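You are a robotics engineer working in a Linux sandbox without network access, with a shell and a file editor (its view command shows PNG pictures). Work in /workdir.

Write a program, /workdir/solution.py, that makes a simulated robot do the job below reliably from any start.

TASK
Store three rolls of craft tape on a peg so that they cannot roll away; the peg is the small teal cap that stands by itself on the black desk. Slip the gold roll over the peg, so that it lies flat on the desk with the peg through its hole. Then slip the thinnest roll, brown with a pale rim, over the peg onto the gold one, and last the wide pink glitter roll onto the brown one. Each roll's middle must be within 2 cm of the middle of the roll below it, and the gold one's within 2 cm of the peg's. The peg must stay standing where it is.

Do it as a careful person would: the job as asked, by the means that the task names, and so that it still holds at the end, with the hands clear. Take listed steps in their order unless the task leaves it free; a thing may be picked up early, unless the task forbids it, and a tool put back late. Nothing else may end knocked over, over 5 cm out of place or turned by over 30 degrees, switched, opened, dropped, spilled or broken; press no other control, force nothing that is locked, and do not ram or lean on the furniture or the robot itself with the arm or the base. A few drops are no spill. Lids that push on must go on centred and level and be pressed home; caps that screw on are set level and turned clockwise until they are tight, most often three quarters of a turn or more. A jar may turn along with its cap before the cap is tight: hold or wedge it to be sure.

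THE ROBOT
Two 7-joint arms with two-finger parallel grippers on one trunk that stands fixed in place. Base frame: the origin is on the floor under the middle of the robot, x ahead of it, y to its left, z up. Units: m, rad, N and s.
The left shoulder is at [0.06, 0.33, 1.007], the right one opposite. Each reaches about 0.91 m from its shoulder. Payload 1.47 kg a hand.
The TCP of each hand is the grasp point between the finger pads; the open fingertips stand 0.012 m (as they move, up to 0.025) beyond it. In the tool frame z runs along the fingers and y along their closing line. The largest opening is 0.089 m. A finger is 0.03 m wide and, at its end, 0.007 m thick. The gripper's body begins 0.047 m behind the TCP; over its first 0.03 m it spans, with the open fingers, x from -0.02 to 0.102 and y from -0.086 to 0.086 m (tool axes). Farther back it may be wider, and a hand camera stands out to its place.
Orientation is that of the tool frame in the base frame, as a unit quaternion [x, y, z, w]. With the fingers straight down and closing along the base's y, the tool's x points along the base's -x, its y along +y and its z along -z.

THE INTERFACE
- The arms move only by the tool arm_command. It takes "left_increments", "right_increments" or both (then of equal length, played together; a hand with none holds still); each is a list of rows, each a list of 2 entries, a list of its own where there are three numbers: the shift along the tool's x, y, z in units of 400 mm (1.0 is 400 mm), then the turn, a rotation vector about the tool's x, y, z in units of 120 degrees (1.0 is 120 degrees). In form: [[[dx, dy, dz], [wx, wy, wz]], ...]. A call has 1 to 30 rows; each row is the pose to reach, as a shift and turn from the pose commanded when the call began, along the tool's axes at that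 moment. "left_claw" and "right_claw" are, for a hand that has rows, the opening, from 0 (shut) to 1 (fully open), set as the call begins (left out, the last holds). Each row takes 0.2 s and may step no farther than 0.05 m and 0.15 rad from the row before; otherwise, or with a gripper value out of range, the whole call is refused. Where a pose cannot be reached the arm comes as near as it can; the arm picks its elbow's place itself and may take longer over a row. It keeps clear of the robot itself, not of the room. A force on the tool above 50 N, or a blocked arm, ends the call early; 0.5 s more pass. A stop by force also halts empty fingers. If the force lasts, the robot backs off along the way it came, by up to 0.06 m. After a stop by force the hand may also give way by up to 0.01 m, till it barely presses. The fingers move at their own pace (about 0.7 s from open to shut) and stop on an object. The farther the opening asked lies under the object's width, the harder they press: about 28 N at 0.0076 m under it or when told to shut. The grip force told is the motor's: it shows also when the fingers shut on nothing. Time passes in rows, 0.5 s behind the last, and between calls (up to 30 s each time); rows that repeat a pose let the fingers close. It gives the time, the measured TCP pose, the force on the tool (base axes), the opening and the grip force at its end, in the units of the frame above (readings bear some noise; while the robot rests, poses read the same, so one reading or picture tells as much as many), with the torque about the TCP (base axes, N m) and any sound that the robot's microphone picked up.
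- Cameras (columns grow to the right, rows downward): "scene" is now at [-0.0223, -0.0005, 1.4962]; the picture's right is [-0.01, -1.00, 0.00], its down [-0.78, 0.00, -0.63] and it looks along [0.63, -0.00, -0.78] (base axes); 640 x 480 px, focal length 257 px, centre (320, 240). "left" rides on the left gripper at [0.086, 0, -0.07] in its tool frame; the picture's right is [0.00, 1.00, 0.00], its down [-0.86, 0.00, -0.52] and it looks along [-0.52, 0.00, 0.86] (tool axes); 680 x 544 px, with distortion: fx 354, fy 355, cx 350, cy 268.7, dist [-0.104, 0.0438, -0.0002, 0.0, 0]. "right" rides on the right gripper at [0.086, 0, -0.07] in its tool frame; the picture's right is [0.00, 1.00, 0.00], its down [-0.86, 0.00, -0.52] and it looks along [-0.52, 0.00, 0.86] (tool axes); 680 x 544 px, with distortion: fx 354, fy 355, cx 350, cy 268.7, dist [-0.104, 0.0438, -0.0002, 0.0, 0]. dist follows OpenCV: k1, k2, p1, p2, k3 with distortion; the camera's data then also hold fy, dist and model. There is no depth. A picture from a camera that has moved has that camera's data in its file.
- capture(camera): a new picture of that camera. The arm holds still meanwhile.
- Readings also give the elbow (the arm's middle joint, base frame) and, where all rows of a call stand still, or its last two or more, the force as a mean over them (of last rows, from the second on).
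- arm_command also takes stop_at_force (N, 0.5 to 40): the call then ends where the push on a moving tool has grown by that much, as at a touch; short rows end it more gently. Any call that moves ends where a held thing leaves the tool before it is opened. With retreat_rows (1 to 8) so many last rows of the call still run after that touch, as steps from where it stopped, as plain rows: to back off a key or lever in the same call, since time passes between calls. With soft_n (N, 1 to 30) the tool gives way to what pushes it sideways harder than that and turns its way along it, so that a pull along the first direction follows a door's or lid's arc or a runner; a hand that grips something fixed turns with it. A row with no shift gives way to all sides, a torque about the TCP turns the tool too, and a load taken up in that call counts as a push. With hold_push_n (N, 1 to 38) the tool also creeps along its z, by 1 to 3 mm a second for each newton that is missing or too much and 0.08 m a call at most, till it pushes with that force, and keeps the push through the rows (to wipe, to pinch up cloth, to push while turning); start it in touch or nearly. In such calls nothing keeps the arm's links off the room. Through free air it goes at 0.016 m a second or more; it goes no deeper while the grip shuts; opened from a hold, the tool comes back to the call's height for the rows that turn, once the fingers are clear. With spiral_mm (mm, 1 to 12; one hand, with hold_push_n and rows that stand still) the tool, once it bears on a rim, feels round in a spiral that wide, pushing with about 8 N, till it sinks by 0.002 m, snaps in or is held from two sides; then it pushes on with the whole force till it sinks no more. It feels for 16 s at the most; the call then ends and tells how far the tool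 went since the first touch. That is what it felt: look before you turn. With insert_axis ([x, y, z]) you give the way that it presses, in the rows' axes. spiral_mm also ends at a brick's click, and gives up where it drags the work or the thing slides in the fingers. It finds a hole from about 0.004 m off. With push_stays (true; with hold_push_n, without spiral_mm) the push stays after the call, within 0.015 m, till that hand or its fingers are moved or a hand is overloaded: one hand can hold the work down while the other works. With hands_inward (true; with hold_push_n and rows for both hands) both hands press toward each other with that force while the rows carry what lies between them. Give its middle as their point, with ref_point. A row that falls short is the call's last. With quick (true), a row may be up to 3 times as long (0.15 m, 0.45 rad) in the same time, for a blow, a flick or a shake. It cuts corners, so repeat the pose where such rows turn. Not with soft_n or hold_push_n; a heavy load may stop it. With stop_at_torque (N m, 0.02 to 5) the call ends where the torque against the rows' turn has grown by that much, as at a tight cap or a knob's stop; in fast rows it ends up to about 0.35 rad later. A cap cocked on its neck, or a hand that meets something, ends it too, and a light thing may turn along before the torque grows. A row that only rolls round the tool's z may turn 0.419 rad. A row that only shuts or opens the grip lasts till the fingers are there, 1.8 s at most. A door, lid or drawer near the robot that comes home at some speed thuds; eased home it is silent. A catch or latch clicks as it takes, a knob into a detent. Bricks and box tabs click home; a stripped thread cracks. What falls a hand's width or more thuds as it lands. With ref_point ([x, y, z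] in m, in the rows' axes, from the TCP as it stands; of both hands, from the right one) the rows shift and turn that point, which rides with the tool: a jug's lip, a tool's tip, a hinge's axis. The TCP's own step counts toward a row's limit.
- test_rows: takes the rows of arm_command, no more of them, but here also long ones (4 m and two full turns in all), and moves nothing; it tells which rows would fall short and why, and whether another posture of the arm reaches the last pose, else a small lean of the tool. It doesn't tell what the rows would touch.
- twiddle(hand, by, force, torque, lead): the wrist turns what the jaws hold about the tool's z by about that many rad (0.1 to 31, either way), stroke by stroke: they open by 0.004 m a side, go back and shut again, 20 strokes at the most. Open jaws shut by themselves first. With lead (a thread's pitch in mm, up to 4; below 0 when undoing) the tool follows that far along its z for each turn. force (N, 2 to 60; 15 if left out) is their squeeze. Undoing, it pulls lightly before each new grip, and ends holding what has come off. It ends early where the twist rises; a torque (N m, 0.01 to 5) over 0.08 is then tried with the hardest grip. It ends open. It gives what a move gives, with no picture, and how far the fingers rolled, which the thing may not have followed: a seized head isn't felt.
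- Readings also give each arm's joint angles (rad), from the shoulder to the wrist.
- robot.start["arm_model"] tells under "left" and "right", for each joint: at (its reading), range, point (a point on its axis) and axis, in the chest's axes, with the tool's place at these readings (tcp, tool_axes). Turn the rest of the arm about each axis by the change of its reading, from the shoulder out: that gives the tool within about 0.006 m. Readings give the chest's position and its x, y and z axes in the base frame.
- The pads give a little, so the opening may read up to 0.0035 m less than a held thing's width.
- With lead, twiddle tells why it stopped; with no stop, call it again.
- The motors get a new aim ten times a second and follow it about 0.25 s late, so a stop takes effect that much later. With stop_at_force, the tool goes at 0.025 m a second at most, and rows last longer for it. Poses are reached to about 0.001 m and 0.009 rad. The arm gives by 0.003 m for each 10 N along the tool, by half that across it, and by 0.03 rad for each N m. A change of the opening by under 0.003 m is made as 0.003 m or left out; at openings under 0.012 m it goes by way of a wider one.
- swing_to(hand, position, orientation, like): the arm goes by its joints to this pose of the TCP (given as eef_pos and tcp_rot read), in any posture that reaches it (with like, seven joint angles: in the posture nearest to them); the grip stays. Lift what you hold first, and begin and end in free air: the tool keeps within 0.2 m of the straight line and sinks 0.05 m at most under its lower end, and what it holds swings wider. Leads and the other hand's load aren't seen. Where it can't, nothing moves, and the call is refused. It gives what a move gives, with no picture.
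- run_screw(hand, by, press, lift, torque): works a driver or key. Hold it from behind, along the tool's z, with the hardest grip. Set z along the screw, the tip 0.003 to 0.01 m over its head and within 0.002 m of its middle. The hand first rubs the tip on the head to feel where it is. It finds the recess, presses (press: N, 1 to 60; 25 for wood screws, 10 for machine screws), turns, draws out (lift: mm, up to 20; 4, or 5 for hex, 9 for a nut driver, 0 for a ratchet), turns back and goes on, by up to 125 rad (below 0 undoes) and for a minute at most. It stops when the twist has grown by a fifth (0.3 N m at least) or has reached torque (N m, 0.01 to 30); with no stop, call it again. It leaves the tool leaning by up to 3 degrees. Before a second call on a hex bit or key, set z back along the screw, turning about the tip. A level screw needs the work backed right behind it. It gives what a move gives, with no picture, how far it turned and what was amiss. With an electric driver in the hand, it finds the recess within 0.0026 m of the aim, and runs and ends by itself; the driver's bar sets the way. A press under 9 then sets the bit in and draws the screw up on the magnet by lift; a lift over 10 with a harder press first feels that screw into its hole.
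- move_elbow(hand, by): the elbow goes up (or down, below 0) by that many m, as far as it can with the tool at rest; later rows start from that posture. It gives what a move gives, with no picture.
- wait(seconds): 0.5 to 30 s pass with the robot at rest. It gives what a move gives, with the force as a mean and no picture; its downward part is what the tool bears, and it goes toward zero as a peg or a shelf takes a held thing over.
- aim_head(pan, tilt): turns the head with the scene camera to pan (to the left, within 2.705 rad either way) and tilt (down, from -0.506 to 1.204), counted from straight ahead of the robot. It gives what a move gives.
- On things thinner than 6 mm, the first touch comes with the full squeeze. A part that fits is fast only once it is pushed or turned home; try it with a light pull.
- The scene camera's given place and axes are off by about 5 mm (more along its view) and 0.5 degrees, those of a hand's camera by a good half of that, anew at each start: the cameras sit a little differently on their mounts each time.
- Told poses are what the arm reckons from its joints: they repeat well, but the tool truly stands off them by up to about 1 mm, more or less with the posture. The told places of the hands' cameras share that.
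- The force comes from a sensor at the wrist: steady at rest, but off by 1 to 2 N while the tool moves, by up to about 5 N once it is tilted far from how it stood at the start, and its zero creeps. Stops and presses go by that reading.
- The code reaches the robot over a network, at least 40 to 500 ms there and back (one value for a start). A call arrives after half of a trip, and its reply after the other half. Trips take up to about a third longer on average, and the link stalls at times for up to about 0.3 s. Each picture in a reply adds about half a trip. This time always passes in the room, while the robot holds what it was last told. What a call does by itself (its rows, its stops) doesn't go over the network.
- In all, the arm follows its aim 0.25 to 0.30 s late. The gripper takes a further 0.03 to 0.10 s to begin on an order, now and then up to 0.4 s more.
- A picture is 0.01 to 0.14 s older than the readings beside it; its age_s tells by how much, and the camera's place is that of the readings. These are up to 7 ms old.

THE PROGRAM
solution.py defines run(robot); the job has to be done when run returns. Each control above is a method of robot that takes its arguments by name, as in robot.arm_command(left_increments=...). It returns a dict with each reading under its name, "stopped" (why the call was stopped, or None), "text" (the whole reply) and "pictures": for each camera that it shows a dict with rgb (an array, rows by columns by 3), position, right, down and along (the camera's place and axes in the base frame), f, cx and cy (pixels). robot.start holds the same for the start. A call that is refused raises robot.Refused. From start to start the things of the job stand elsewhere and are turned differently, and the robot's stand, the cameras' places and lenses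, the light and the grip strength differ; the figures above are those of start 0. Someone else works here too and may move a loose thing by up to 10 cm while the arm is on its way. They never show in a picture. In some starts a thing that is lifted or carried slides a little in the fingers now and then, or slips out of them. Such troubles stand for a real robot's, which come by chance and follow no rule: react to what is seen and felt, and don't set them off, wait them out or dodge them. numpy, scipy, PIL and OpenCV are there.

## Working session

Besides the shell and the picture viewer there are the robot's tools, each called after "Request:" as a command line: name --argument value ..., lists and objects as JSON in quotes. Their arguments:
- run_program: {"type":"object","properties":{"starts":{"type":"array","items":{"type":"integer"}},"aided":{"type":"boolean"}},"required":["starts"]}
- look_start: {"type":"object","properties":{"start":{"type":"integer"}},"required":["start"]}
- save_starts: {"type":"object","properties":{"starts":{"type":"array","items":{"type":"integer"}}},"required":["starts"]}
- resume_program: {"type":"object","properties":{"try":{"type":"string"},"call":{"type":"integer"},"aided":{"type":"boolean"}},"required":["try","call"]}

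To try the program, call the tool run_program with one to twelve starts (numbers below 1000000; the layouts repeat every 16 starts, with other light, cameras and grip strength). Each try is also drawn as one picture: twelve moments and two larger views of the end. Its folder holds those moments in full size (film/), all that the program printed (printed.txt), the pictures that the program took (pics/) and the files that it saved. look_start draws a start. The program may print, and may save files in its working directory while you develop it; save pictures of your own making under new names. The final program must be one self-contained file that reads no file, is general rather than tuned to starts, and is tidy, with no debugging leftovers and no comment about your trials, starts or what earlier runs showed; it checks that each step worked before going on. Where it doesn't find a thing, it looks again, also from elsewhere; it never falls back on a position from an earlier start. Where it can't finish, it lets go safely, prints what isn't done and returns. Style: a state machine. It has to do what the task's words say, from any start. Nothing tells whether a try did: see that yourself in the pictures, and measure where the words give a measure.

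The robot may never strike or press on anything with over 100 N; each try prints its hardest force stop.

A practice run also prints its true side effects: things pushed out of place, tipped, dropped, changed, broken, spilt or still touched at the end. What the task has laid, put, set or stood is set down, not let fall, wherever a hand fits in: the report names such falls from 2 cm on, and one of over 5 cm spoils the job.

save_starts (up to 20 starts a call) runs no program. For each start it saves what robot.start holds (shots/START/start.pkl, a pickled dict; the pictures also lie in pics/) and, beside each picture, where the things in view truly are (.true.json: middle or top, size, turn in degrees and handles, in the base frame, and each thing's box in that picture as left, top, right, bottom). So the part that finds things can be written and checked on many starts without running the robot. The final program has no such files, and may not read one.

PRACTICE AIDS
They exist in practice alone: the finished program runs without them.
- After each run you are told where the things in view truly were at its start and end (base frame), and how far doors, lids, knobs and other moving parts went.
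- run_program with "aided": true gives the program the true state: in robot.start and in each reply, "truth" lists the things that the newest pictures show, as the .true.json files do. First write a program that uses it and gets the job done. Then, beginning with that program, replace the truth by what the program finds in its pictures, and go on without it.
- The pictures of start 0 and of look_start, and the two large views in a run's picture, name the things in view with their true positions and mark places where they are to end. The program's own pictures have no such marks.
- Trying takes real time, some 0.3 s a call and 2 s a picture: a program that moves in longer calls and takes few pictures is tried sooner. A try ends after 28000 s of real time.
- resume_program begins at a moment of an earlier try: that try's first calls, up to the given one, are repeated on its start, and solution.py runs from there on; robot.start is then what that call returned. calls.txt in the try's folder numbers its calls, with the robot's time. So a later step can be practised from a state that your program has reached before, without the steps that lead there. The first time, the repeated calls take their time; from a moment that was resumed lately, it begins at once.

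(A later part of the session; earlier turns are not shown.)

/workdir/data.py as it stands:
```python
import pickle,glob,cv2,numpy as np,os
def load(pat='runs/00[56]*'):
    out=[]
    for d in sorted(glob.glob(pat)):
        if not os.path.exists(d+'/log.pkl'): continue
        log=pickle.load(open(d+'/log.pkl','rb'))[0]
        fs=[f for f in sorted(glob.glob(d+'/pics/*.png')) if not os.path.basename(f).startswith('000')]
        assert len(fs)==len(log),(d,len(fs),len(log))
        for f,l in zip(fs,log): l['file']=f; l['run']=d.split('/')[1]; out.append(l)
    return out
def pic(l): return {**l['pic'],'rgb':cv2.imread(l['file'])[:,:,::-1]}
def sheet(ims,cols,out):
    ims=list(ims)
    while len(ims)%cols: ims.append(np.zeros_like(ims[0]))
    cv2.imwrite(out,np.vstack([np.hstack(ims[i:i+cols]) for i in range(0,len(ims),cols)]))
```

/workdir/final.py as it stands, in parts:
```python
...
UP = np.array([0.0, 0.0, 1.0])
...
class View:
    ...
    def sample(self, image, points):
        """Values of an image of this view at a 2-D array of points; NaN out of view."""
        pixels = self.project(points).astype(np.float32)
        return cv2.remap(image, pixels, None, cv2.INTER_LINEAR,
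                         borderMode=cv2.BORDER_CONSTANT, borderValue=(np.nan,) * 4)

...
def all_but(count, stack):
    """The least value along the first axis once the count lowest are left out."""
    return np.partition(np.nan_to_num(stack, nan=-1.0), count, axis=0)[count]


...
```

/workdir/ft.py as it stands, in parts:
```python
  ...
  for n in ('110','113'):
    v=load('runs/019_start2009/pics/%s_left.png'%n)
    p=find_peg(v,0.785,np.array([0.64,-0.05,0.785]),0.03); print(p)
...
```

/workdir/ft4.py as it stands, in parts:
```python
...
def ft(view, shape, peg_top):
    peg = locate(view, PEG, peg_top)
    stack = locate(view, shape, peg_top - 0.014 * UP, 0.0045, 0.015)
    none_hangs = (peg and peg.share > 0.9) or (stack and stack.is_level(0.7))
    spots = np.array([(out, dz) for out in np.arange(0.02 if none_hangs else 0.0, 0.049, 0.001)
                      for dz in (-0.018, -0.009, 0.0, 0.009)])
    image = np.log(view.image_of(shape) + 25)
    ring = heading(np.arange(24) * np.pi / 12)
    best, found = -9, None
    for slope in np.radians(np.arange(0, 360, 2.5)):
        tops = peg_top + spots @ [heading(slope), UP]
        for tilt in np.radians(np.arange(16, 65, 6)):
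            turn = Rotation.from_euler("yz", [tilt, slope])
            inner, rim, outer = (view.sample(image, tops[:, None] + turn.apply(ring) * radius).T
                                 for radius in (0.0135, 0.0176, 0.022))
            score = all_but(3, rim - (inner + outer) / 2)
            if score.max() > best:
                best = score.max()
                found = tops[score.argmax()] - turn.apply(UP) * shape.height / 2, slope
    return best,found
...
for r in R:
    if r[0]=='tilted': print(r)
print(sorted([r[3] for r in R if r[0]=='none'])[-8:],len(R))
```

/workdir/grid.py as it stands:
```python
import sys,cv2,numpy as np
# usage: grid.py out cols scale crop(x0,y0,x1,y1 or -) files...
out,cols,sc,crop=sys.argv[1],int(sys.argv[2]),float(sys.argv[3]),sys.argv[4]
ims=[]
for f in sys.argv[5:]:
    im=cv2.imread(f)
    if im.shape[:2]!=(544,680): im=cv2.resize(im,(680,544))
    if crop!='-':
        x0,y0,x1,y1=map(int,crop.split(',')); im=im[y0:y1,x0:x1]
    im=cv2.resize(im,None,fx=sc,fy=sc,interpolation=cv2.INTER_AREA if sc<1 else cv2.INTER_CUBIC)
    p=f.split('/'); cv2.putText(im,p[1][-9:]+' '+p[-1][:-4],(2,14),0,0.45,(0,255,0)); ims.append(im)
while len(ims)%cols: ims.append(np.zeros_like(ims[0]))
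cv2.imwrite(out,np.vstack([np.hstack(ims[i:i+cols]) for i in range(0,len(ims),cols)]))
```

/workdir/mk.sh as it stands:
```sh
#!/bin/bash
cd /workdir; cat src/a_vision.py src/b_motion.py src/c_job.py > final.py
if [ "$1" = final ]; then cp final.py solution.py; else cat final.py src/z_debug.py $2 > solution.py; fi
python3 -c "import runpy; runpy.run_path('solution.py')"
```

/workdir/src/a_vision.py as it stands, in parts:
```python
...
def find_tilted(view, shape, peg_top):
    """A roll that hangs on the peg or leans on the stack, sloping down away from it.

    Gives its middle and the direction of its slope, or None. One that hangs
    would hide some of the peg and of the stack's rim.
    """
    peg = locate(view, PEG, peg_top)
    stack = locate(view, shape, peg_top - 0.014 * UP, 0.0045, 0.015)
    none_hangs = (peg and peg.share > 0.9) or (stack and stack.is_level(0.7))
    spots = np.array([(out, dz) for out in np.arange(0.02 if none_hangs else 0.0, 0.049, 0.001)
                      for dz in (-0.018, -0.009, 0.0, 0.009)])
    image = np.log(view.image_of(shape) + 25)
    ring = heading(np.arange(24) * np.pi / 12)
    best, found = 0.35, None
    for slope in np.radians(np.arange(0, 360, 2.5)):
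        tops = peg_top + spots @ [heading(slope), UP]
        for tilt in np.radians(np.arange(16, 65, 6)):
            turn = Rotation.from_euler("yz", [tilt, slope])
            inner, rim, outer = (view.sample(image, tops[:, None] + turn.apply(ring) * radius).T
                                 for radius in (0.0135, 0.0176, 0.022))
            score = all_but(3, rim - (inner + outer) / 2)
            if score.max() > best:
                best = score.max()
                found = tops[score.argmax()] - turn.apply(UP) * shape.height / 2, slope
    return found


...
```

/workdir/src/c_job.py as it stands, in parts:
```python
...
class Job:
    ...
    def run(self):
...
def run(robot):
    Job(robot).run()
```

```bash
cd /workdir && python3 - <<'E'
import data,subprocess
fs=[]
for s in (207,200):
    L=data.load('runs/021_start%d'%s)
    fs+=[l['file'] for l in L if l['tag'].startswith(('check gold','lost'))][:3]
subprocess.run(['python3','grid.py','pics/a.png','3','1.1','170,130,530,480']+fs)
E
grep -vE " J " runs/021_start207/trace.txt | awk '/INJ gold/{f=1} f' | cut -c1-150 | head -18; cat st.py | head -30
```

```text
  59.7 INJ gold  r=8 a=4.1
  61.1 gold /lower:Dropped
  61.1 lost gold  [('unnam', [0.668, 0.086]), ('unnam', [0.65, -0.016])] peg [ 0.7393 -0.0499  0.7848]
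  65.8   pic 16
  65.8 landed [-3. -8.] z 0.781 tilt 50
  65.8 revisit gold  [('unnam', [0.669, 0.087]), ('unnam', [0.65, -0.016])] peg [ 0.7393 -0.0499  0.7848]
  67.6 check gold  [('unnam', [0.669, 0.087]), ('unnam', [0.65, -0.016])] peg [ 0.7393 -0.0499  0.7848]
  68.8   pic 17
  68.8     locate peg ([0.1, -0.3, 3.5], 0.51, 0.11)
  71.5   pic 18
  71.5     locate peg ([0.3, -0.2, 4.6], 0.5, 0.02)
  71.5     locate peg ([0.3, -0.2, 4.6], 0.5, 0.02)
  71.5     locate gold roll ([-4.2, -2.5, 12.9], 0.28, 0.36)
  71.5 gold /check>CHOOSE
  71.5 choose gold  [('unnam', [0.669, 0.087]), ('unnam', [0.65, -0.016])] peg [ 0.7393 -0.0499  0.7848]
  75.1    left pick [ 0.    -0.38   0.785  0.06   0.434] put [ 0.    -0.51   0.785  0.06   0.554]
  75.1 calibrate gold  [('unnam', [0.669, 0.087]), ('unnam', [0.65, -0.016])] peg [ 0.7393 -0.0499  0.7848]
  80.5   pic 19
import sys,glob,pickle,re,numpy as np
np.set_printoptions(precision=0,suppress=True)
for d in sorted(glob.glob(sys.argv[1])):
    try: L=pickle.load(open(d+'/log.pkl','rb'))[0]
    except Exception: continue
    tr=open(d+'/trace.txt').read() if glob.glob(d+'/trace.txt') else ''
    if 'INJ' in tr: continue
    out=[]; prev={}; held=set()
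    for l in L:
        peg=l['truth'].get('peg'); tag=l['tag'].split()
        if not peg: continue
        p=np.array(peg['centre'])
        for k in('gold','brown','pink'):
            t=l['truth'].get(k)
            if not t: continue
            c=np.array(t['centre'])
            if c[2]>0.76 or np.hypot(*(c-p)[:2])<0.01: prev.pop(k,None); continue
            if tag[0]=='lost' and tag[1]==k: out.append('slip %s@%.0f%s'%(k,np.hypot(*(c-p)[:2])*1000,'' if t['tilt']<2 else ' tilt%d'%t['tilt'])); prev[k]=c; continue
            if k in prev and np.hypot(*(c-prev[k])[:2])>0.008 and tag[0] in('approach','reach','hover','down','grasp'):
                oth=min(np.hypot(*(c-np.array(o['centre']))[:2]) for n,o in l['truth'].items() if o and n!=k)
                out.append('move %s %s->%s near %.0f'%(k,tag[0][:3],(c-p)[:2]*1000,oth*1000))
            prev[k]=c
    if out: print(d[5:],'; '.join(out))
```

View /workdir/pics/a.png

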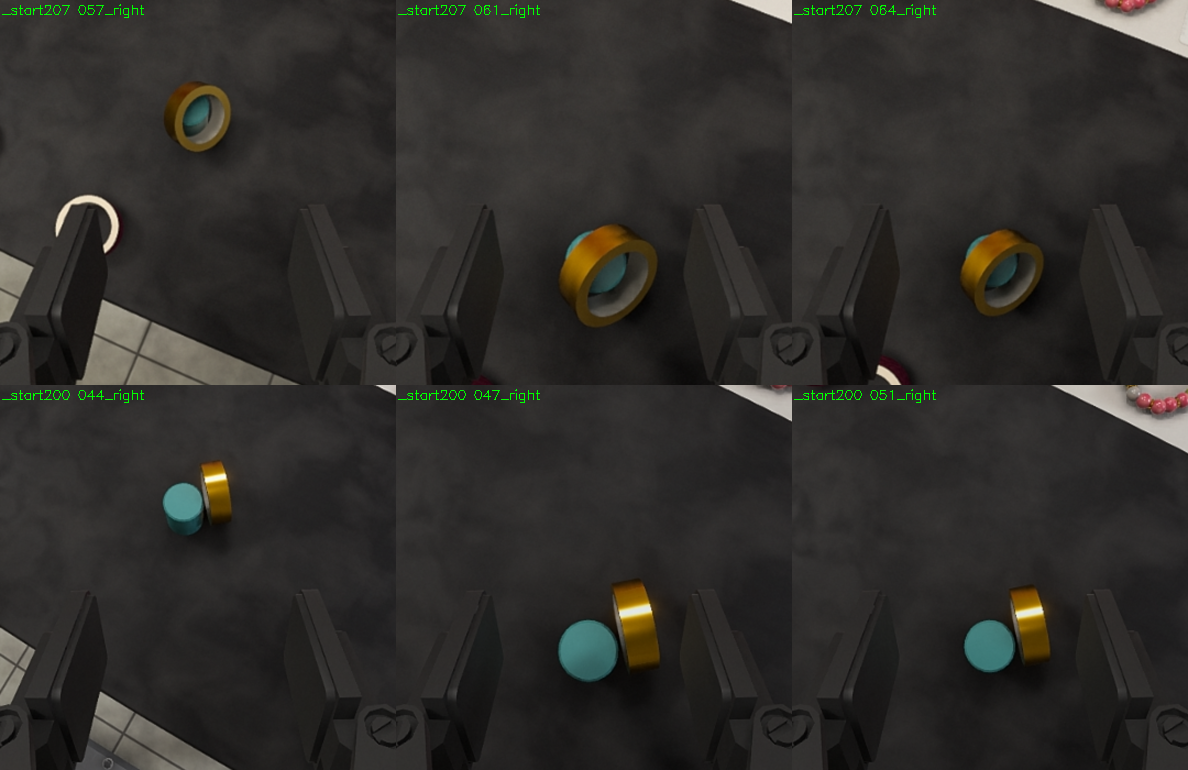

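```bash
cd /workdir && python3 - <<'E'
t=open('ft4.py').read()
old=t[t.index("            inner, rim, outer = ("):t.index("            if score.max() > best")]
new='''            inner, rim, outer, foot = (
                view.sample(image, tops[:, None] + turn.apply(ring * radius - UP * depth)).T
                for radius, depth in ((0.0135, 0), (0.0176, 0), (0.022, 0), (0.023, shape.height)))
            score = all_but(3, rim - (inner + np.minimum(outer, foot)) / 2)
'''
open('ft5.py','w').write(t.replace(old,new).replace("if r[0]=='tilted': print(r)","if r[0]=='tilted': print(r[1:5],end=' ')"))
open('ft4.py','w').write(t.replace("if r[0]=='tilted': print(r)","if r[0]=='tilted' and '021' in r[1]: print(r[1:5],end=' ')"))
E
python3 ft4.py | sed 's/pics\///g; s/\.0,/,/g; s/\.0\]/]/g; s/_left.png//g; s/_right.png//g'; echo; python3 ft5.py | sed 's/pics\///g; s/\.0,/,/g; s/\.0\]/]/g; s/_left.png//g; s/_right.png//g'
```

```text
('021_start200/047', 'gold', 0.01, [-19, -13, 18]) ('021_start200/051', 'gold', 0.01, [-4, 0, -6]) ('021_start202/158', 'brown', 0.79, [-1, -1, -6]) ('021_start202/161', 'brown', 0.79, [-1, -0, -6]) ('021_start203/067', 'gold', 0.79, [1, 1, -1]) ('021_start203/070', 'gold', 0.8, [1, 0, 8]) ('021_start203/143', 'brown', 1.03, [1, -1, -7]) ('021_start203/147', 'brown', 1.06, [1, -1, -7]) ('021_start204/134', 'brown', 0.69, [0, 1, -7]) ('021_start204/138', 'brown', 0.66, [0, -0, -7]) ('021_start205/124', 'brown', 0.48, [0, -0, -6]) ('021_start205/127', 'brown', 0.61, [0, -0, 3]) ('021_start205/203', 'pink', 1.07, [-1, 0, 2]) ('021_start205/206', 'pink', 1.04, [0, -0, -7]) ('021_start206/131', 'brown', 0.27, [-2, -1, 3]) ('021_start206/135', 'brown', 1.1, [0, -0, 2]) ('021_start207/061', 'gold', 0.33, [-0, 3, -2]) ('021_start207/064', 'gold', 0.33, [-0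, 3, -2]) ('021_start208/046', 'gold', 1.15, [0, 0, 6]) ('021_start208/049', 'gold', 1.09, [-0, 0, 6]) ('021_start208/130', 'brown', 0.75, [-1, -1, 3]) ('021_start208/134', 'brown', 0.96, [-0, -0, 3]) ('021_start208/217', 'pink', 0.86, [-0, -1, -9]) ('021_start208/220', 'pink', 0.82, [-0, -1, -9]) ('021_start210/131', 'brown', 0.89, [-1, 1, 1]) ('021_start210/135', 'brown', 0.89, [-2, 1, 11]) [0.02, 0.02, 0.02, 0.02, 0.02, 0.02, 0.03, 0.03] 195

('012_start38/116', 'brown', 0.79, [-1, 2, -16]) ('012_start38/119', 'brown', 0.84, [-1, 1, -7]) ('012_start39/116', 'brown', 0.85, [-0, 0, 1]) ('012_start39/120', 'brown', 0.81, [1, 0, 1]) ('013_start33/120', 'brown', 0.81, [-1, 0, 2]) ('013_start33/123', 'brown', 0.84, [-1, 2, 2]) ('013_start34/151', 'brown', 0.85, [1, -0, 1]) ('013_start34/154', 'brown', 0.86, [-1, -1, 2]) ('013_start34/242', 'pink', 0.41, [2, 2, 2]) ('013_start34/245', 'pink', 0.65, [2, 3, 11]) ('013_start36/133', 'brown', 1, [0, 1, -7]) ('013_start36/136', 'brown', 1, [0, 1, -7]) ('013_start36/204', 'pink', 0.65, [1, 0, 0]) ('013_start36/207', 'pink', 0.65, [1, 0, 0]) ('013_start37/145', 'brown', 0.77, [-1, -0, -7]) ('013_start37/148', 'brown', 0.8, [0, 1, -7]) ('013_start37/217', 'pink', 0.42, [2, 5, 2]) ('013_start37/220', 'pink', 0.81, [0, -1, -9]) ('013_start38/141', 'brown', 0.88, [-1, 1, 1]) ('013_start38/145', 'brown', 0.87, [-1, 1, 2]) ('013_start39/137', 'brown', 0.9, [0, 1, 1]) ('013_start39/140', 'brown', 0.85, [3, -1, 10]) ('013_start39/208', 'pink', 0.76, [1, 1, -0]) ('013_start39/212', 'pink', 0.74, [1, -0, -0]) ('020_start201/114', 'brown', 0.82, [-1, -2, 1]) ('020_start201/118', 'brown', 1.11, [0, -2, 1]) ('020_start201/186', 'pink', 0.75, [0, -2, 0]) ('020_start201/189', 'pink', 0.71, [0, -2, 0]) ('020_start206/123', 'brown', 0.51, [-1, -3,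 12]) ('020_start206/127', 'brown', 1.12, [0, -0, 2]) ('020_start206/194', 'pink', 0.86, [2, -1, 10]) ('020_start206/197', 'pink', 0.84, [-1, 2, -8]) ('021_start200/047', 'gold', 0.2, [-3, 1, -6]) ('021_start200/051', 'gold', 0.21, [-3, 1, -6]) ('021_start202/158', 'brown', 0.81, [-1, -1, -6]) ('021_start202/161', 'brown', 0.8, [-1, -0, -6]) ('021_start203/067', 'gold', 0.86, [1, 0, -1]) ('021_start203/070', 'gold', 0.85, [0, 0, 8]) ('021_start203/143', 'brown', 1.06, [1, -1, -7]) ('021_start203/147', 'brown', 1.07, [1, -1, -7]) ('021_start204/134', 'brown', 0.69, [0, 1, -7]) ('021_start204/138', 'brown', 0.69, [0, -0, -7]) ('021_start205/124', 'brown', 0.64, [-1, 0, -15]) ('021_start205/127', 'brown', 0.73, [-1, 1, -15]) ('021_start205/203', 'pink', 1.07, [-1, 0, 2]) ('021_start205/206', 'pink', 1.05, [1, 0, -7]) ('021_start206/131', 'brown', 0.48, [-1, -4, 12]) ('021_start206/135', 'brown', 1.1, [0, -0, 2]) ('021_start207/061', 'gold', 0.39, [0, 1, 8]) ('021_start207/064', 'gold', 0.38, [-1, 0, -10]) ('021_start208/046', 'gold', 1.17, [0, 0, 6]) ('021_start208/049', 'gold', 1.17, [-0, 0, 6]) ('021_start208/130', 'brown', 0.81, [-1, 1, -15]) ('021_start208/134', 'brown', 0.99, [-0, -0, 3]) ('021_start208/217', 'pink', 0.86, [-0, -1, -9]) ('021_start208/220', 'pink', 0.82, [-0, -1, -9]) ('021_start210/131', 'brown', 0.89, [-1, 1, 1]) ('021_start210/135', 'brown', 0.89, [-2, 1, 11]) [0.08, 0.08, 0.08, 0.08, 0.08, 0.08, 0.08, 0.08] 195
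```

```bash
cd /workdir && sed -i 's/best, found = 0.35, None/best, found = 0.2, None/' src/a_vision.py && ./mk.sh final && grep -n "best, found" solution.py && awk 'length>100{print FNR}' solution.py; md5sum solution.py
```

```text
254:    best, found = 0.2, None
2e557e0af6ace339e176d9a895c06d48  solution.py
```

Request:
run_program --starts '[3012,3013,3014,3015,3016,3017,3018,3019,3020,3021,3022,3023]' --aided false

```text
start 3012: the program ran to its end; ended at 160 s after 104 calls; force stops 0; side effects: none; picture: runs/022_start3012/film.png
truly, at the start (base frame, m): foil washi tape middle [0.651, -0.422, 0.756], turned -132.0 degrees; desk front strip top [0.69, 0.15, 0.75], turned -90.0 degrees; lettered washi tape middle [0.727, 0.122, 0.754], turned 132.0 degrees; glitter washi tape middle [0.587, -0.109, 0.758], turned -112.0 degrees; glue stick cap middle [0.69, -0.1, 0.767], turned -90.0 degrees
truly, at the end (base frame, m): foil washi tape middle [0.691, -0.1, 0.756], turned -102.0 degrees; desk front strip top [0.69, 0.15, 0.75], turned -90.0 degrees; lettered washi tape middle [0.691, -0.101, 0.767], turned 116.0 degrees; glitter washi tape middle [0.69, -0.1, 0.779], turned -99.0 degrees; glue stick middle [0.69, 0.65, 0.791], turned -90.0 degrees; glue stick cap middle [0.69, -0.1, 0.767], turned -90.0 degrees
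truly, parts that move: ink pad lid turns from 0 (shut) to 180 (open) degrees: 180 at the start, 180 to 180 on the way, 180 at the end
The gold, brown and pink rolls are on the peg.

start 3013: the program ran to its end; ended at 131 s after 92 calls; force stops 0; side effects: none; picture: runs/022_start3013/film.png
truly, at the start (base frame, m): foil washi tape middle [0.654, -0.22, 0.756], turned 65.0 degrees; desk front strip top [0.74, 0.2, 0.75], turned -90.0 degrees; lettered washi tape middle [0.774, 0.33, 0.754], turned 92.0 degrees; glitter washi tape middle [0.659, 0.258, 0.758], turned -124.0 degrees
truly, at the end (base frame, m): foil washi tape middle [0.74, -0.049, 0.756], turned 77.0 degrees; desk front strip top [0.74, 0.2, 0.75], turned -90.0 degrees; lettered washi tape middle [0.74, -0.05, 0.767], turned 63.0 degrees; glitter washi tape middle [0.74, -0.051, 0.779], turned -147.0 degrees
truly, parts that move: ink pad lid turns from 0 (shut) to 180 (open) degrees: 180 at the start, 180 to 180 on the way, 180 at the end
The gold, brown and pink rolls are on the peg.

start 3014: the program ran to its end; ended at 126 s after 97 calls; force stops 0; side effects: none; picture: runs/022_start3014/film.png
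truly, at the start (base frame, m): foil washi tape middle [0.8, -0.01, 0.756], turned -4.0 degrees; desk front strip top [0.74, 0.2, 0.75], turned -90.0 degrees; lettered washi tape middle [0.724, 0.104, 0.754], turned -144.0 degrees; glitter washi tape middle [0.861, -0.105, 0.758], turned -167.0 degrees; glue stick cap middle [0.74, -0.05, 0.767], turned -90.0 degrees
truly, at the end (base frame, m): foil washi tape middle [0.74, -0.049, 0.756], turned -6.0 degrees; desk front strip top [0.74, 0.2, 0.75], turned -90.0 degrees; lettered washi tape middle [0.74, -0.05, 0.767], turned -154.0 degrees; glitter washi tape middle [0.74, -0.05, 0.779], turned -160.0 degrees
The gold, brown and pink rolls are on the peg.

start 3015: the program ran to its end; ended at 158 s after 97 calls; force stops 0; side effects: none; picture: runs/022_start3015/film.png
truly, at the start (base frame, m): foil washi tape middle [0.58, -0.373, 0.756], turned -145.0 degrees; desk front strip top [0.69, 0.25, 0.75], turned -90.0 degrees; lettered washi tape middle [0.641, 0.173, 0.754], turned -137.0 degrees; glitter washi tape middle [0.794, 0.011, 0.758], turned 102.0 degrees; glue stick cap middle [0.69, 0.0, 0.767], turned -90.0 degrees
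truly, at the end (base frame, m): foil washi tape middle [0.691, 0.0, 0.756], turned -116.0 degrees; desk front strip top [0.69, 0.25, 0.75], turned -90.0 degrees; lettered washi tape middle [0.691, -0.001, 0.767], turned -149.0 degrees; glitter washi tape middle [0.691, -0.001, 0.779], turned 98.0 degrees
The gold, brown and pink rolls are on the peg.

start 3016: the program ran to its end; ended at 165 s after 94 calls; force stops 0; side effects: none; picture: runs/022_start3016/film.png
truly, at the start (base frame, m): foil washi tape middle [0.69, -0.097, 0.756], turned -70.0 degrees; desk front strip top [0.64, 0.25, 0.75], turned -90.0 degrees; lettered washi tape middle [0.533, 0.477, 0.754], turned -29.0 degrees; glitter washi tape middle [0.745, 0.203, 0.758], turned -130.0 degrees; glue stick cap middle [0.64, 0.0, 0.767], turned -90.0 degrees
truly, at the end (base frame, m): foil washi tape middle [0.641, 0.001, 0.756], turned -61.0 degrees; desk front strip top [0.64, 0.25, 0.75], turned -90.0 degrees; lettered washi tape middle [0.641, 0.0, 0.767], turned -50.0 degrees; glitter washi tape middle [0.641, -0.001, 0.779], turned -150.0 degrees; box lid middle [0.885, 0.345, 0.847], turned -90.0 degrees; glue stick middle [0.64, 0.75, 0.791], turned -90.0 degrees; eye patch sachet middle [0.87, -0.385, 0.754], turned -85.0 degrees; gift box middle [0.885, 0.345, 0.798], turned -90.0 degrees
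truly, parts that move: stapler arm turns from 0 (shut) to 9 (open) degrees: -0 at the start, -0 to -0 on the way, -0 at the end
The gold, brown and pink rolls are on the peg.

start 3017: the program ran to its end; ended at 198 s after 110 calls; force stops 0; side effects: none; picture: runs/022_start3017/film.png
truly, at the start (base frame, m): foil washi tape middle [0.542, -0.125, 0.756], turned 94.0 degrees; desk front strip top [0.64, 0.2, 0.75], turned -90.0 degrees; lettered washi tape middle [0.567, 0.364, 0.754], turned -121.0 degrees; glitter washi tape middle [0.625, 0.294, 0.758], turned 91.0 degrees; glue stick cap middle [0.64, -0.05, 0.767], turned -90.0 degrees
truly, at the end (base frame, m): foil washi tape middle [0.641, -0.05, 0.756], turned 86.0 degrees; desk front strip top [0.64, 0.2, 0.75], turned -90.0 degrees; lettered washi tape middle [0.642, -0.051, 0.767], turned -154.0 degrees; glitter washi tape middle [0.64, -0.05, 0.779], turned 61.0 degrees; glue stick middle [0.64, 0.7, 0.791], turned -90.0 degrees; box lid middle [0.885, 0.295, 0.847], turned -90.0 degrees; eye patch sachet middle [0.87, -0.435, 0.754], turned -85.0 degrees
truly, parts that move: stapler arm turns from 0 (shut) to 9 (open) degrees: -0 at the start, -0 to -0 on the way, -0 at the end; ink pad lid turns from 0 (shut) to 180 (open) degrees: 180 at the start, 180 to 180 on the way, 180 at the end
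The gold roll slipped out of the fingers.
The gold, brown and pink rolls are on the peg.

start 3018: the program ran to its end; ended at 135 s after 95 calls; force stops 0; side effects: none; picture: runs/022_start3018/film.png
truly, at the start (base frame, m): foil washi tape middle [0.644, -0.435, 0.756], turned 73.0 degrees; desk front strip top [0.69, 0.2, 0.75], turned -90.0 degrees; lettered washi tape middle [0.587, 0.43, 0.754], turned 149.0 degrees; glitter washi tape middle [0.718, 0.262, 0.758], turned -56.0 degrees; glue stick cap middle [0.69, -0.05, 0.767], turned -90.0 degrees; bead bracelet middle [0.91, -0.074, 0.755], turned -90.0 degrees; review notepad middle [0.929, -0.202, 0.752], turned -89.0 degrees; reading sticker middle [0.918, -0.006, 0.75], turned -90.0 degrees; flower ruler middle [0.951, -0.126, 0.751], turned -89.0 degrees
truly, at the end (base frame, m): foil washi tape middle [0.691, -0.05, 0.756], turned 107.0 degrees; desk front strip top [0.69, 0.2, 0.75], turned -90.0 degrees; lettered washi tape middle [0.69, -0.051, 0.767], turned 107.0 degrees; glitter washi tape middle [0.69, -0.051, 0.779], turned -82.0 degrees; glue stick middle [0.69, 0.7, 0.791], turned -90.0 degrees
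truly, parts that move: stapler arm turns from 0 (shut) to 9 (open) degrees: -0 at the start, -0 to -0 on the way, -0 at the end; ink pad lid turns from 0 (shut) to 180 (open) degrees: 180 at the start, 180 to 180 on the way, 180 at the end
The gold, brown and pink rolls are on the peg.

start 3019: the program ran to its end; ended at 147 s after 95 calls; force stops 0; side effects: none; picture: runs/022_start3019/film.png
truly, at the start (base frame, m): foil washi tape middle [0.715, -0.187, 0.756], turned 55.0 degrees; desk front strip top [0.74, 0.25, 0.75], turned -90.0 degrees; lettered washi tape middle [0.788, 0.07, 0.754], turned -6.0 degrees; glitter washi tape middle [0.86, 0.241, 0.758], turned -33.0 degrees
truly, at the end (base frame, m): foil washi tape middle [0.741, 0.0, 0.756], turned 68.0 degrees; desk front strip top [0.74, 0.25, 0.75], turned -90.0 degrees; lettered washi tape middle [0.741, -0.001, 0.767], turned -2.0 degrees; glitter washi tape middle [0.741, 0.0, 0.779], turned -53.0 degrees
The gold, brown and pink rolls are on the peg.

start 3020: the program ran to its end; ended at 136 s after 101 calls; force stops 0; side effects: none; picture: runs/022_start3020/film.png
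truly, at the start (base frame, m): foil washi tape middle [0.668, -0.185, 0.756], turned 42.0 degrees; desk front strip top [0.74, 0.2, 0.75], turned -90.0 degrees; lettered washi tape middle [0.68, 0.46, 0.754], turned -148.0 degrees; glitter washi tape middle [0.729, 0.29, 0.758], turned 23.0 degrees
truly, at the end (base frame, m): foil washi tape middle [0.741, -0.05, 0.756], turned 51.0 degrees; desk front strip top [0.74, 0.2, 0.75], turned -90.0 degrees; lettered washi tape middle [0.74, -0.05, 0.767], turned 172.0 degrees; glitter washi tape middle [0.74, -0.05, 0.779], turned 1.0 degrees
truly, parts that move: ink pad lid turns from 0 (shut) to 180 (open) degrees: 180 at the start, 180 to 180 on the way, 180 at the end
The gold, brown and pink rolls are on the peg.

start 3021: the program ran to its end; ended at 169 s after 93 calls; force stops 0; side effects: none; picture: runs/022_start3021/film.png
truly, at the start (base frame, m): foil washi tape middle [0.665, -0.295, 0.756], turned 149.0 degrees; desk front strip top [0.74, 0.15, 0.75], turned -90.0 degrees; lettered washi tape middle [0.857, -0.019, 0.754], turned -74.0 degrees; glitter washi tape middle [0.796, 0.206, 0.758], turned -113.0 degrees; glue stick cap middle [0.74, -0.1, 0.767], turned -90.0 degrees; box lid middle [0.985, 0.245, 0.847], turned -90.0 degrees
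truly, at the end (base frame, m): foil washi tape middle [0.741, -0.1, 0.756], turned 165.0 degrees; desk front strip top [0.74, 0.15, 0.75], turned -90.0 degrees; lettered washi tape middle [0.741, -0.1, 0.767], turned -75.0 degrees; glitter washi tape middle [0.74, -0.1, 0.779], turned -135.0 degrees; glue stick middle [0.74, 0.65, 0.791], turned -90.0 degrees
truly, parts that move: ink pad lid turns from 0 (shut) to 180 (open) degrees: 180 at the start, 180 to 180 on the way, 180 at the end
The gold, brown and pink rolls are on the peg.

start 3022: the program ran to its end; ended at 144 s after 103 calls; force stops 0; side effects: none; picture: runs/022_start3022/film.png
truly, at the start (base frame, m): foil washi tape middle [0.626, -0.354, 0.756], turned -33.0 degrees; desk front strip top [0.69, 0.15, 0.75], turned -90.0 degrees; lettered washi tape middle [0.632, 0.289, 0.754], turned -33.0 degrees; glitter washi tape middle [0.714, 0.063, 0.758], turned -136.0 degrees; glue stick cap middle [0.69, -0.1, 0.767], turned -90.0 degrees
truly, at the end (base frame, m): foil washi tape middle [0.691, -0.1, 0.756], turned -11.0 degrees; desk front strip top [0.69, 0.15, 0.75], turned -90.0 degrees; lettered washi tape middle [0.691, -0.101, 0.767], turned -64.0 degrees; glitter washi tape middle [0.69, -0.101, 0.779], turned -142.0 degrees; glue stick middle [0.69, 0.65, 0.791], turned -90.0 degrees; glue stick cap middle [0.69, -0.1, 0.767], turned -90.0 degrees
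truly, parts that move: ink pad lid turns from 0 (shut) to 180 (open) degrees: 180 at the start, 180 to 180 on the way, 180 at the end
The gold, brown and pink rolls are on the peg.

start 3023: the program ran to its end; ended at 161 s after 90 calls; force stops 0; side effects: none; picture: runs/022_start3023/film.png
truly, at the start (base frame, m): foil washi tape middle [0.777, -0.416, 0.756], turned -174.0 degrees; desk front strip top [0.74, 0.2, 0.75], turned -90.0 degrees; lettered washi tape middle [0.669, 0.088, 0.754], turned -60.0 degrees; glitter washi tape middle [0.649, -0.02, 0.758], turned 62.0 degrees; glue stick cap middle [0.74, -0.05, 0.767], turned -90.0 degrees
truly, at the end (base frame, m): foil washi tape middle [0.741, -0.05, 0.756], turned -148.0 degrees; desk front strip top [0.74, 0.2, 0.75], turned -90.0 degrees; lettered washi tape middle [0.742, -0.051, 0.767], turned -67.0 degrees; glitter washi tape middle [0.74, -0.05, 0.779], turned 62.0 degrees
The gold, brown and pink rolls are on the peg.
```

Request:
run_program --starts '[517328,90417,731650,264819,845892,38421,672950,409271,155736,983129,326682,598043]' --aided false

```text
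start 517328: the program ran to its end; ended at 184 s after 135 calls; force stops 0; side effects: none; picture: runs/023_start517328/film.png
truly, at the start (base frame, m): foil washi tape middle [0.796, -0.257, 0.756], turned 73.0 degrees; desk front strip top [0.69, 0.2, 0.75], turned -90.0 degrees; lettered washi tape middle [0.794, 0.432, 0.754], turned -53.0 degrees; glitter washi tape middle [0.731, 0.157, 0.758], turned -2.0 degrees
truly, at the end (base frame, m): foil washi tape middle [0.691, -0.05, 0.756], turned 84.0 degrees; desk front strip top [0.69, 0.2, 0.75], turned -90.0 degrees; lettered washi tape middle [0.692, -0.051, 0.767], turned -101.0 degrees; glitter washi tape middle [0.69, -0.051, 0.779], turned -19.0 degrees; glue stick middle [0.69, 0.7, 0.791], turned -90.0 degrees
truly, parts that move: ink pad lid turns from 0 (shut) to 180 (open) degrees: 180 at the start, 180 to 180 on the way, 180 at the end; stapler arm turns from 0 (shut) to 9 (open) degrees: -0 at the start, -0 to -0 on the way, -0 at the end; punch button slides from 0 (shut) to 6 (open) mm: -0 at the start, -0 to -0 on the way, -0 at the end
The gold roll slipped out of the fingers.
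The brown roll slipped out of the fingers.
The gold, brown and pink rolls are on the peg.

start 90417: the program ran to its end; ended at 218 s after 126 calls; force stops 0; side effects: none; picture: runs/023_start90417/film.png
truly, at the start (base frame, m): foil washi tape middle [0.629, -0.401, 0.756], turned 2.0 degrees; desk front strip top [0.69, 0.2, 0.75], turned -90.0 degrees; glitter washi tape middle [0.758, 0.012, 0.758], turned -133.0 degrees
truly, at the end (base frame, m): foil washi tape middle [0.69, -0.051, 0.756], turned 21.0 degrees; desk front strip top [0.69, 0.2, 0.75], turned -90.0 degrees; lettered washi tape middle [0.69, -0.051, 0.767], turned 28.0 degrees; glitter washi tape middle [0.69, -0.05, 0.779], turned -130.0 degrees; glue stick middle [0.69, 0.7, 0.791], turned -90.0 degrees
truly, parts that move: ink pad lid turns from 0 (shut) to 180 (open) degrees: 180 at the start, 180 to 180 on the way, 180 at the end; stapler arm turns from 0 (shut) to 9 (open) degrees: -0 at the start, -0 to -0 on the way, -0 at the end; punch button slides from 0 (shut) to 6 (open) mm: -0 at the start, -0 to -0 on the way, -0 at the end
The gold roll slipped out of the fingers.
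The brown roll slipped out of the fingers.
The gold, brown and pink rolls are on the peg.

start 731650: the program ran to its end; ended at 134 s after 97 calls; force stops 0; side effects: none; picture: runs/023_start731650/film.png
truly, at the start (base frame, m): foil washi tape middle [0.716, -0.294, 0.756], turned 171.0 degrees; desk front strip top [0.74, 0.15, 0.75], turned -90.0 degrees; lettered washi tape middle [0.702, 0.299, 0.754], turned -92.0 degrees; glitter washi tape middle [0.832, 0.028, 0.758], turned 177.0 degrees; glue stick cap middle [0.74, -0.1, 0.767], turned -90.0 degrees
truly, at the end (base frame, m): foil washi tape middle [0.74, -0.1, 0.756], turned -174.0 degrees; desk front strip top [0.74, 0.15, 0.75], turned -90.0 degrees; lettered washi tape middle [0.741, -0.101, 0.767], turned -122.0 degrees; glitter washi tape middle [0.741, -0.1, 0.779], turned 166.0 degrees; glue stick middle [0.74, 0.65, 0.791], turned -90.0 degrees
truly, parts that move: ink pad lid turns from 0 (shut) to 180 (open) degrees: 180 at the start, 180 to 180 on the way, 180 at the end; stapler arm turns from 0 (shut) to 9 (open) degrees: -0 at the start, -0 to -0 on the way, -0 at the end
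The gold, brown and pink rolls are on the peg.

start 264819: the program ran to its end; ended at 136 s after 94 calls; force stops 0; side effects: none; picture: runs/023_start264819/film.png
truly, at the start (base frame, m): foil washi tape middle [0.593, -0.383, 0.756], turned -125.0 degrees; desk front strip top [0.64, 0.2, 0.75], turned -90.0 degrees; lettered washi tape middle [0.617, 0.025, 0.754], turned -42.0 degrees; glitter washi tape middle [0.53, 0.147, 0.758], turned -77.0 degrees; glue stick cap middle [0.64, -0.05, 0.767], turned -90.0 degrees
truly, at the end (base frame, m): foil washi tape middle [0.641, -0.05, 0.756], turned -94.0 degrees; desk front strip top [0.64, 0.2, 0.75], turned -90.0 degrees; lettered washi tape middle [0.641, -0.051, 0.767], turned -50.0 degrees; glitter washi tape middle [0.64, -0.051, 0.779], turned -90.0 degrees; glue stick middle [0.64, 0.7, 0.791], turned -90.0 degrees; box lid middle [0.885, 0.295, 0.847], turned -90.0 degrees; eye patch sachet middle [0.87, -0.435, 0.754], turned -85.0 degrees
The gold, brown and pink rolls are on the peg.

start 845892: the program ran to its end; ended at 182 s after 124 calls; force stops 0; side effects: none; picture: runs/023_start845892/film.png
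truly, at the start (base frame, m): foil washi tape middle [0.651, -0.422, 0.756], turned -132.0 degrees; desk front strip top [0.69, 0.15, 0.75], turned -90.0 degrees; lettered washi tape middle [0.727, 0.122, 0.754], turned 132.0 degrees; glitter washi tape middle [0.587, -0.109, 0.758], turned -112.0 degrees; glue stick cap middle [0.69, -0.1, 0.767], turned -90.0 degrees
truly, at the end (base frame, m): foil washi tape middle [0.69, -0.1, 0.756], turned -106.0 degrees; desk front strip top [0.69, 0.15, 0.75], turned -90.0 degrees; lettered washi tape middle [0.691, -0.101, 0.767], turned 117.0 degrees; glitter washi tape middle [0.69, -0.1, 0.779], turned -114.0 degrees; glue stick middle [0.69, 0.65, 0.791], turned -90.0 degrees; glue stick cap middle [0.69, -0.1, 0.767], turned -90.0 degrees
truly, parts that move: ink pad lid turns from 0 (shut) to 180 (open) degrees: 180 at the start, 180 to 180 on the way, 180 at the end
The brown roll slipped out of the fingers.
The gold, brown and pink rolls are on the peg.

start 38421: the program ran to its end; ended at 133 s after 99 calls; force stops 0; side effects: none; picture: runs/023_start38421/film.png
truly, at the start (base frame, m): foil washi tape middle [0.654, -0.22, 0.756], turned 65.0 degrees; desk front strip top [0.74, 0.2, 0.75], turned -90.0 degrees; lettered washi tape middle [0.774, 0.33, 0.754], turned 92.0 degrees; glitter washi tape middle [0.659, 0.258, 0.758], turned -124.0 degrees; glue stick cap middle [0.74, -0.05, 0.767], turned -90.0 degrees
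truly, at the end (base frame, m): foil washi tape middle [0.741, -0.05, 0.756], turned 77.0 degrees; desk front strip top [0.74, 0.2, 0.75], turned -90.0 degrees; lettered washi tape middle [0.741, -0.05, 0.767], turned 63.0 degrees; glitter washi tape middle [0.74, -0.051, 0.779], turned -146.0 degrees
truly, parts that move: ink pad lid turns from 0 (shut) to 180 (open) degrees: 180 at the start, 180 to 180 on the way, 180 at the end
The gold, brown and pink rolls are on the peg.

start 672950: the program ran to its end; ended at 145 s after 94 calls; force stops 0; side effects: none; picture: runs/023_start672950/film.png
truly, at the start (base frame, m): foil washi tape middle [0.8, -0.01, 0.756], turned -4.0 degrees; desk front strip top [0.74, 0.2, 0.75], turned -90.0 degrees; lettered washi tape middle [0.724, 0.104, 0.754], turned -144.0 degrees; glitter washi tape middle [0.861, -0.105, 0.758], turned -167.0 degrees; glue stick cap middle [0.74, -0.05, 0.767], turned -90.0 degrees; review notepad middle [0.979, -0.202, 0.752], turned -89.0 degrees
truly, at the end (base frame, m): foil washi tape middle [0.741, -0.05, 0.756], turned -5.0 degrees; desk front strip top [0.74, 0.2, 0.75], turned -90.0 degrees; lettered washi tape middle [0.741, -0.051, 0.767], turned -153.0 degrees; glitter washi tape middle [0.74, -0.049, 0.779], turned -160.0 degrees; glue stick middle [0.74, 0.7, 0.791], turned -90.0 degrees
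The gold, brown and pink rolls are on the peg.

start 409271: the program ran to its end; ended at 126 s after 91 calls; force stops 0; side effects: none; picture: runs/023_start409271/film.png
truly, at the start (base frame, m): foil washi tape middle [0.58, -0.373, 0.756], turned -145.0 degrees; desk front strip top [0.69, 0.25, 0.75], turned -90.0 degrees; lettered washi tape middle [0.641, 0.173, 0.754], turned -137.0 degrees; glitter washi tape middle [0.794, 0.011, 0.758], turned 102.0 degrees; glue stick cap middle [0.69, 0.0, 0.767], turned -90.0 degrees
truly, at the end (base frame, m): foil washi tape middle [0.691, 0.0, 0.756], turned -114.0 degrees; desk front strip top [0.69, 0.25, 0.75], turned -90.0 degrees; lettered washi tape middle [0.691, -0.001, 0.767], turned -149.0 degrees; glitter washi tape middle [0.69, -0.001, 0.779], turned 98.0 degrees; glue stick middle [0.69, 0.75, 0.791], turned -90.0 degrees
The gold, brown and pink rolls are on the peg.

start 155736: the program ran to its end; ended at 184 s after 119 calls; force stops 0; side effects: none; picture: runs/023_start155736/film.png
truly, at the start (base frame, m): foil washi tape middle [0.69, -0.097, 0.756], turned -70.0 degrees; desk front strip top [0.64, 0.25, 0.75], turned -90.0 degrees; lettered washi tape middle [0.533, 0.477, 0.754], turned -29.0 degrees; glitter washi tape middle [0.745, 0.203, 0.758], turned -131.0 degrees
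truly, at the end (base frame, m): foil washi tape middle [0.64, 0.001, 0.756], turned -60.0 degrees; desk front strip top [0.64, 0.25, 0.75], turned -90.0 degrees; lettered washi tape middle [0.64, 0.0, 0.767], turned -89.0 degrees; glitter washi tape middle [0.64, 0.0, 0.779], turned -150.0 degrees; box lid middle [0.885, 0.345, 0.847], turned -90.0 degrees; glue stick middle [0.64, 0.75, 0.791], turned -90.0 degrees; eye patch sachet middle [0.87, -0.385, 0.754], turned -85.0 degrees; gift box middle [0.885, 0.345, 0.798], turned -90.0 degrees
truly, parts that move: ink pad lid turns from 0 (shut) to 180 (open) degrees: 180 at the start, 180 to 180 on the way, 180 at the end; stapler arm turns from 0 (shut) to 9 (open) degrees: -0 at the start, -0 to -0 on the way, -0 at the end
The brown roll slipped out of the fingers.
The gold, brown and pink rolls are on the peg.

start 983129: the program ran to its end; ended at 165 s after 107 calls; force stops 0; side effects: none; picture: runs/023_start983129/film.png
truly, at the start (base frame, m): foil washi tape middle [0.542, -0.125, 0.756], turned 94.0 degrees; desk front strip top [0.64, 0.2, 0.75], turned -90.0 degrees; lettered washi tape middle [0.567, 0.364, 0.754], turned -121.0 degrees; glitter washi tape middle [0.625, 0.294, 0.758], turned 91.0 degrees; glue stick cap middle [0.64, -0.05, 0.767], turned -90.0 degrees
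truly, at the end (base frame, m): foil washi tape middle [0.641, -0.05, 0.756], turned 92.0 degrees; desk front strip top [0.64, 0.2, 0.75], turned -90.0 degrees; lettered washi tape middle [0.641, -0.05, 0.767], turned -157.0 degrees; glitter washi tape middle [0.641, -0.05, 0.779], turned 57.0 degrees; glue stick middle [0.64, 0.7, 0.791], turned -90.0 degrees; box lid middle [0.885, 0.295, 0.847], turned -90.0 degrees; eye patch sachet middle [0.87, -0.435, 0.754], turned -85.0 degrees
truly, parts that move: stapler arm turns from 0 (shut) to 9 (open) degrees: -0 at the start, -0 to -0 on the way, -0 at the end; ink pad lid turns from 0 (shut) to 180 (open) degrees: 180 at the start, 180 to 180 on the way, 180 at the end
The pink roll slipped out of the fingers.
The gold, brown and pink rolls are on the peg.

start 326682: the program ran to its end; ended at 152 s after 110 calls; force stops 0; side effects: none; picture: runs/023_start326682/film.png
truly, at the start (base frame, m): foil washi tape middle [0.644, -0.435, 0.756], turned 73.0 degrees; desk front strip top [0.69, 0.2, 0.75], turned -90.0 degrees; lettered washi tape middle [0.587, 0.43, 0.754], turned 149.0 degrees; glitter washi tape middle [0.718, 0.262, 0.758], turned -56.0 degrees; glue stick cap middle [0.69, -0.05, 0.767], turned -90.0 degrees
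truly, at the end (base frame, m): foil washi tape middle [0.691, -0.049, 0.756], turned 119.0 degrees; desk front strip top [0.69, 0.2, 0.75], turned -90.0 degrees; lettered washi tape middle [0.691, -0.05, 0.767], turned 106.0 degrees; glitter washi tape middle [0.69, -0.051, 0.779], turned -82.0 degrees; glue stick middle [0.69, 0.7, 0.791], turned -90.0 degrees
truly, parts that move: ink pad lid turns from 0 (shut) to 180 (open) degrees: 180 at the start, 180 to 180 on the way, 180 at the end
The gold roll slipped out of the fingers.
The gold, brown and pink rolls are on the peg.

start 598043: the program ran to its end; ended at 127 s after 95 calls; force stops 0; side effects: none; picture: runs/023_start598043/film.png
truly, at the start (base frame, m): foil washi tape middle [0.715, -0.187, 0.756], turned 55.0 degrees; desk front strip top [0.74, 0.25, 0.75], turned -90.0 degrees; lettered washi tape middle [0.788, 0.07, 0.754], turned -6.0 degrees; glitter washi tape middle [0.86, 0.241, 0.758], turned -33.0 degrees; glue stick cap middle [0.74, 0.0, 0.767], turned -90.0 degrees
truly, at the end (base frame, m): foil washi tape middle [0.74, 0.0, 0.756], turned 68.0 degrees; desk front strip top [0.74, 0.25, 0.75], turned -90.0 degrees; lettered washi tape middle [0.741, 0.001, 0.767], turned -13.0 degrees; glitter washi tape middle [0.74, -0.001, 0.779], turned -54.0 degrees
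truly, parts that move: ink pad lid turns from 0 (shut) to 180 (open) degrees: 180 at the start, 180 to 180 on the way, 180 at the end
The gold, brown and pink rolls are on the peg.
```

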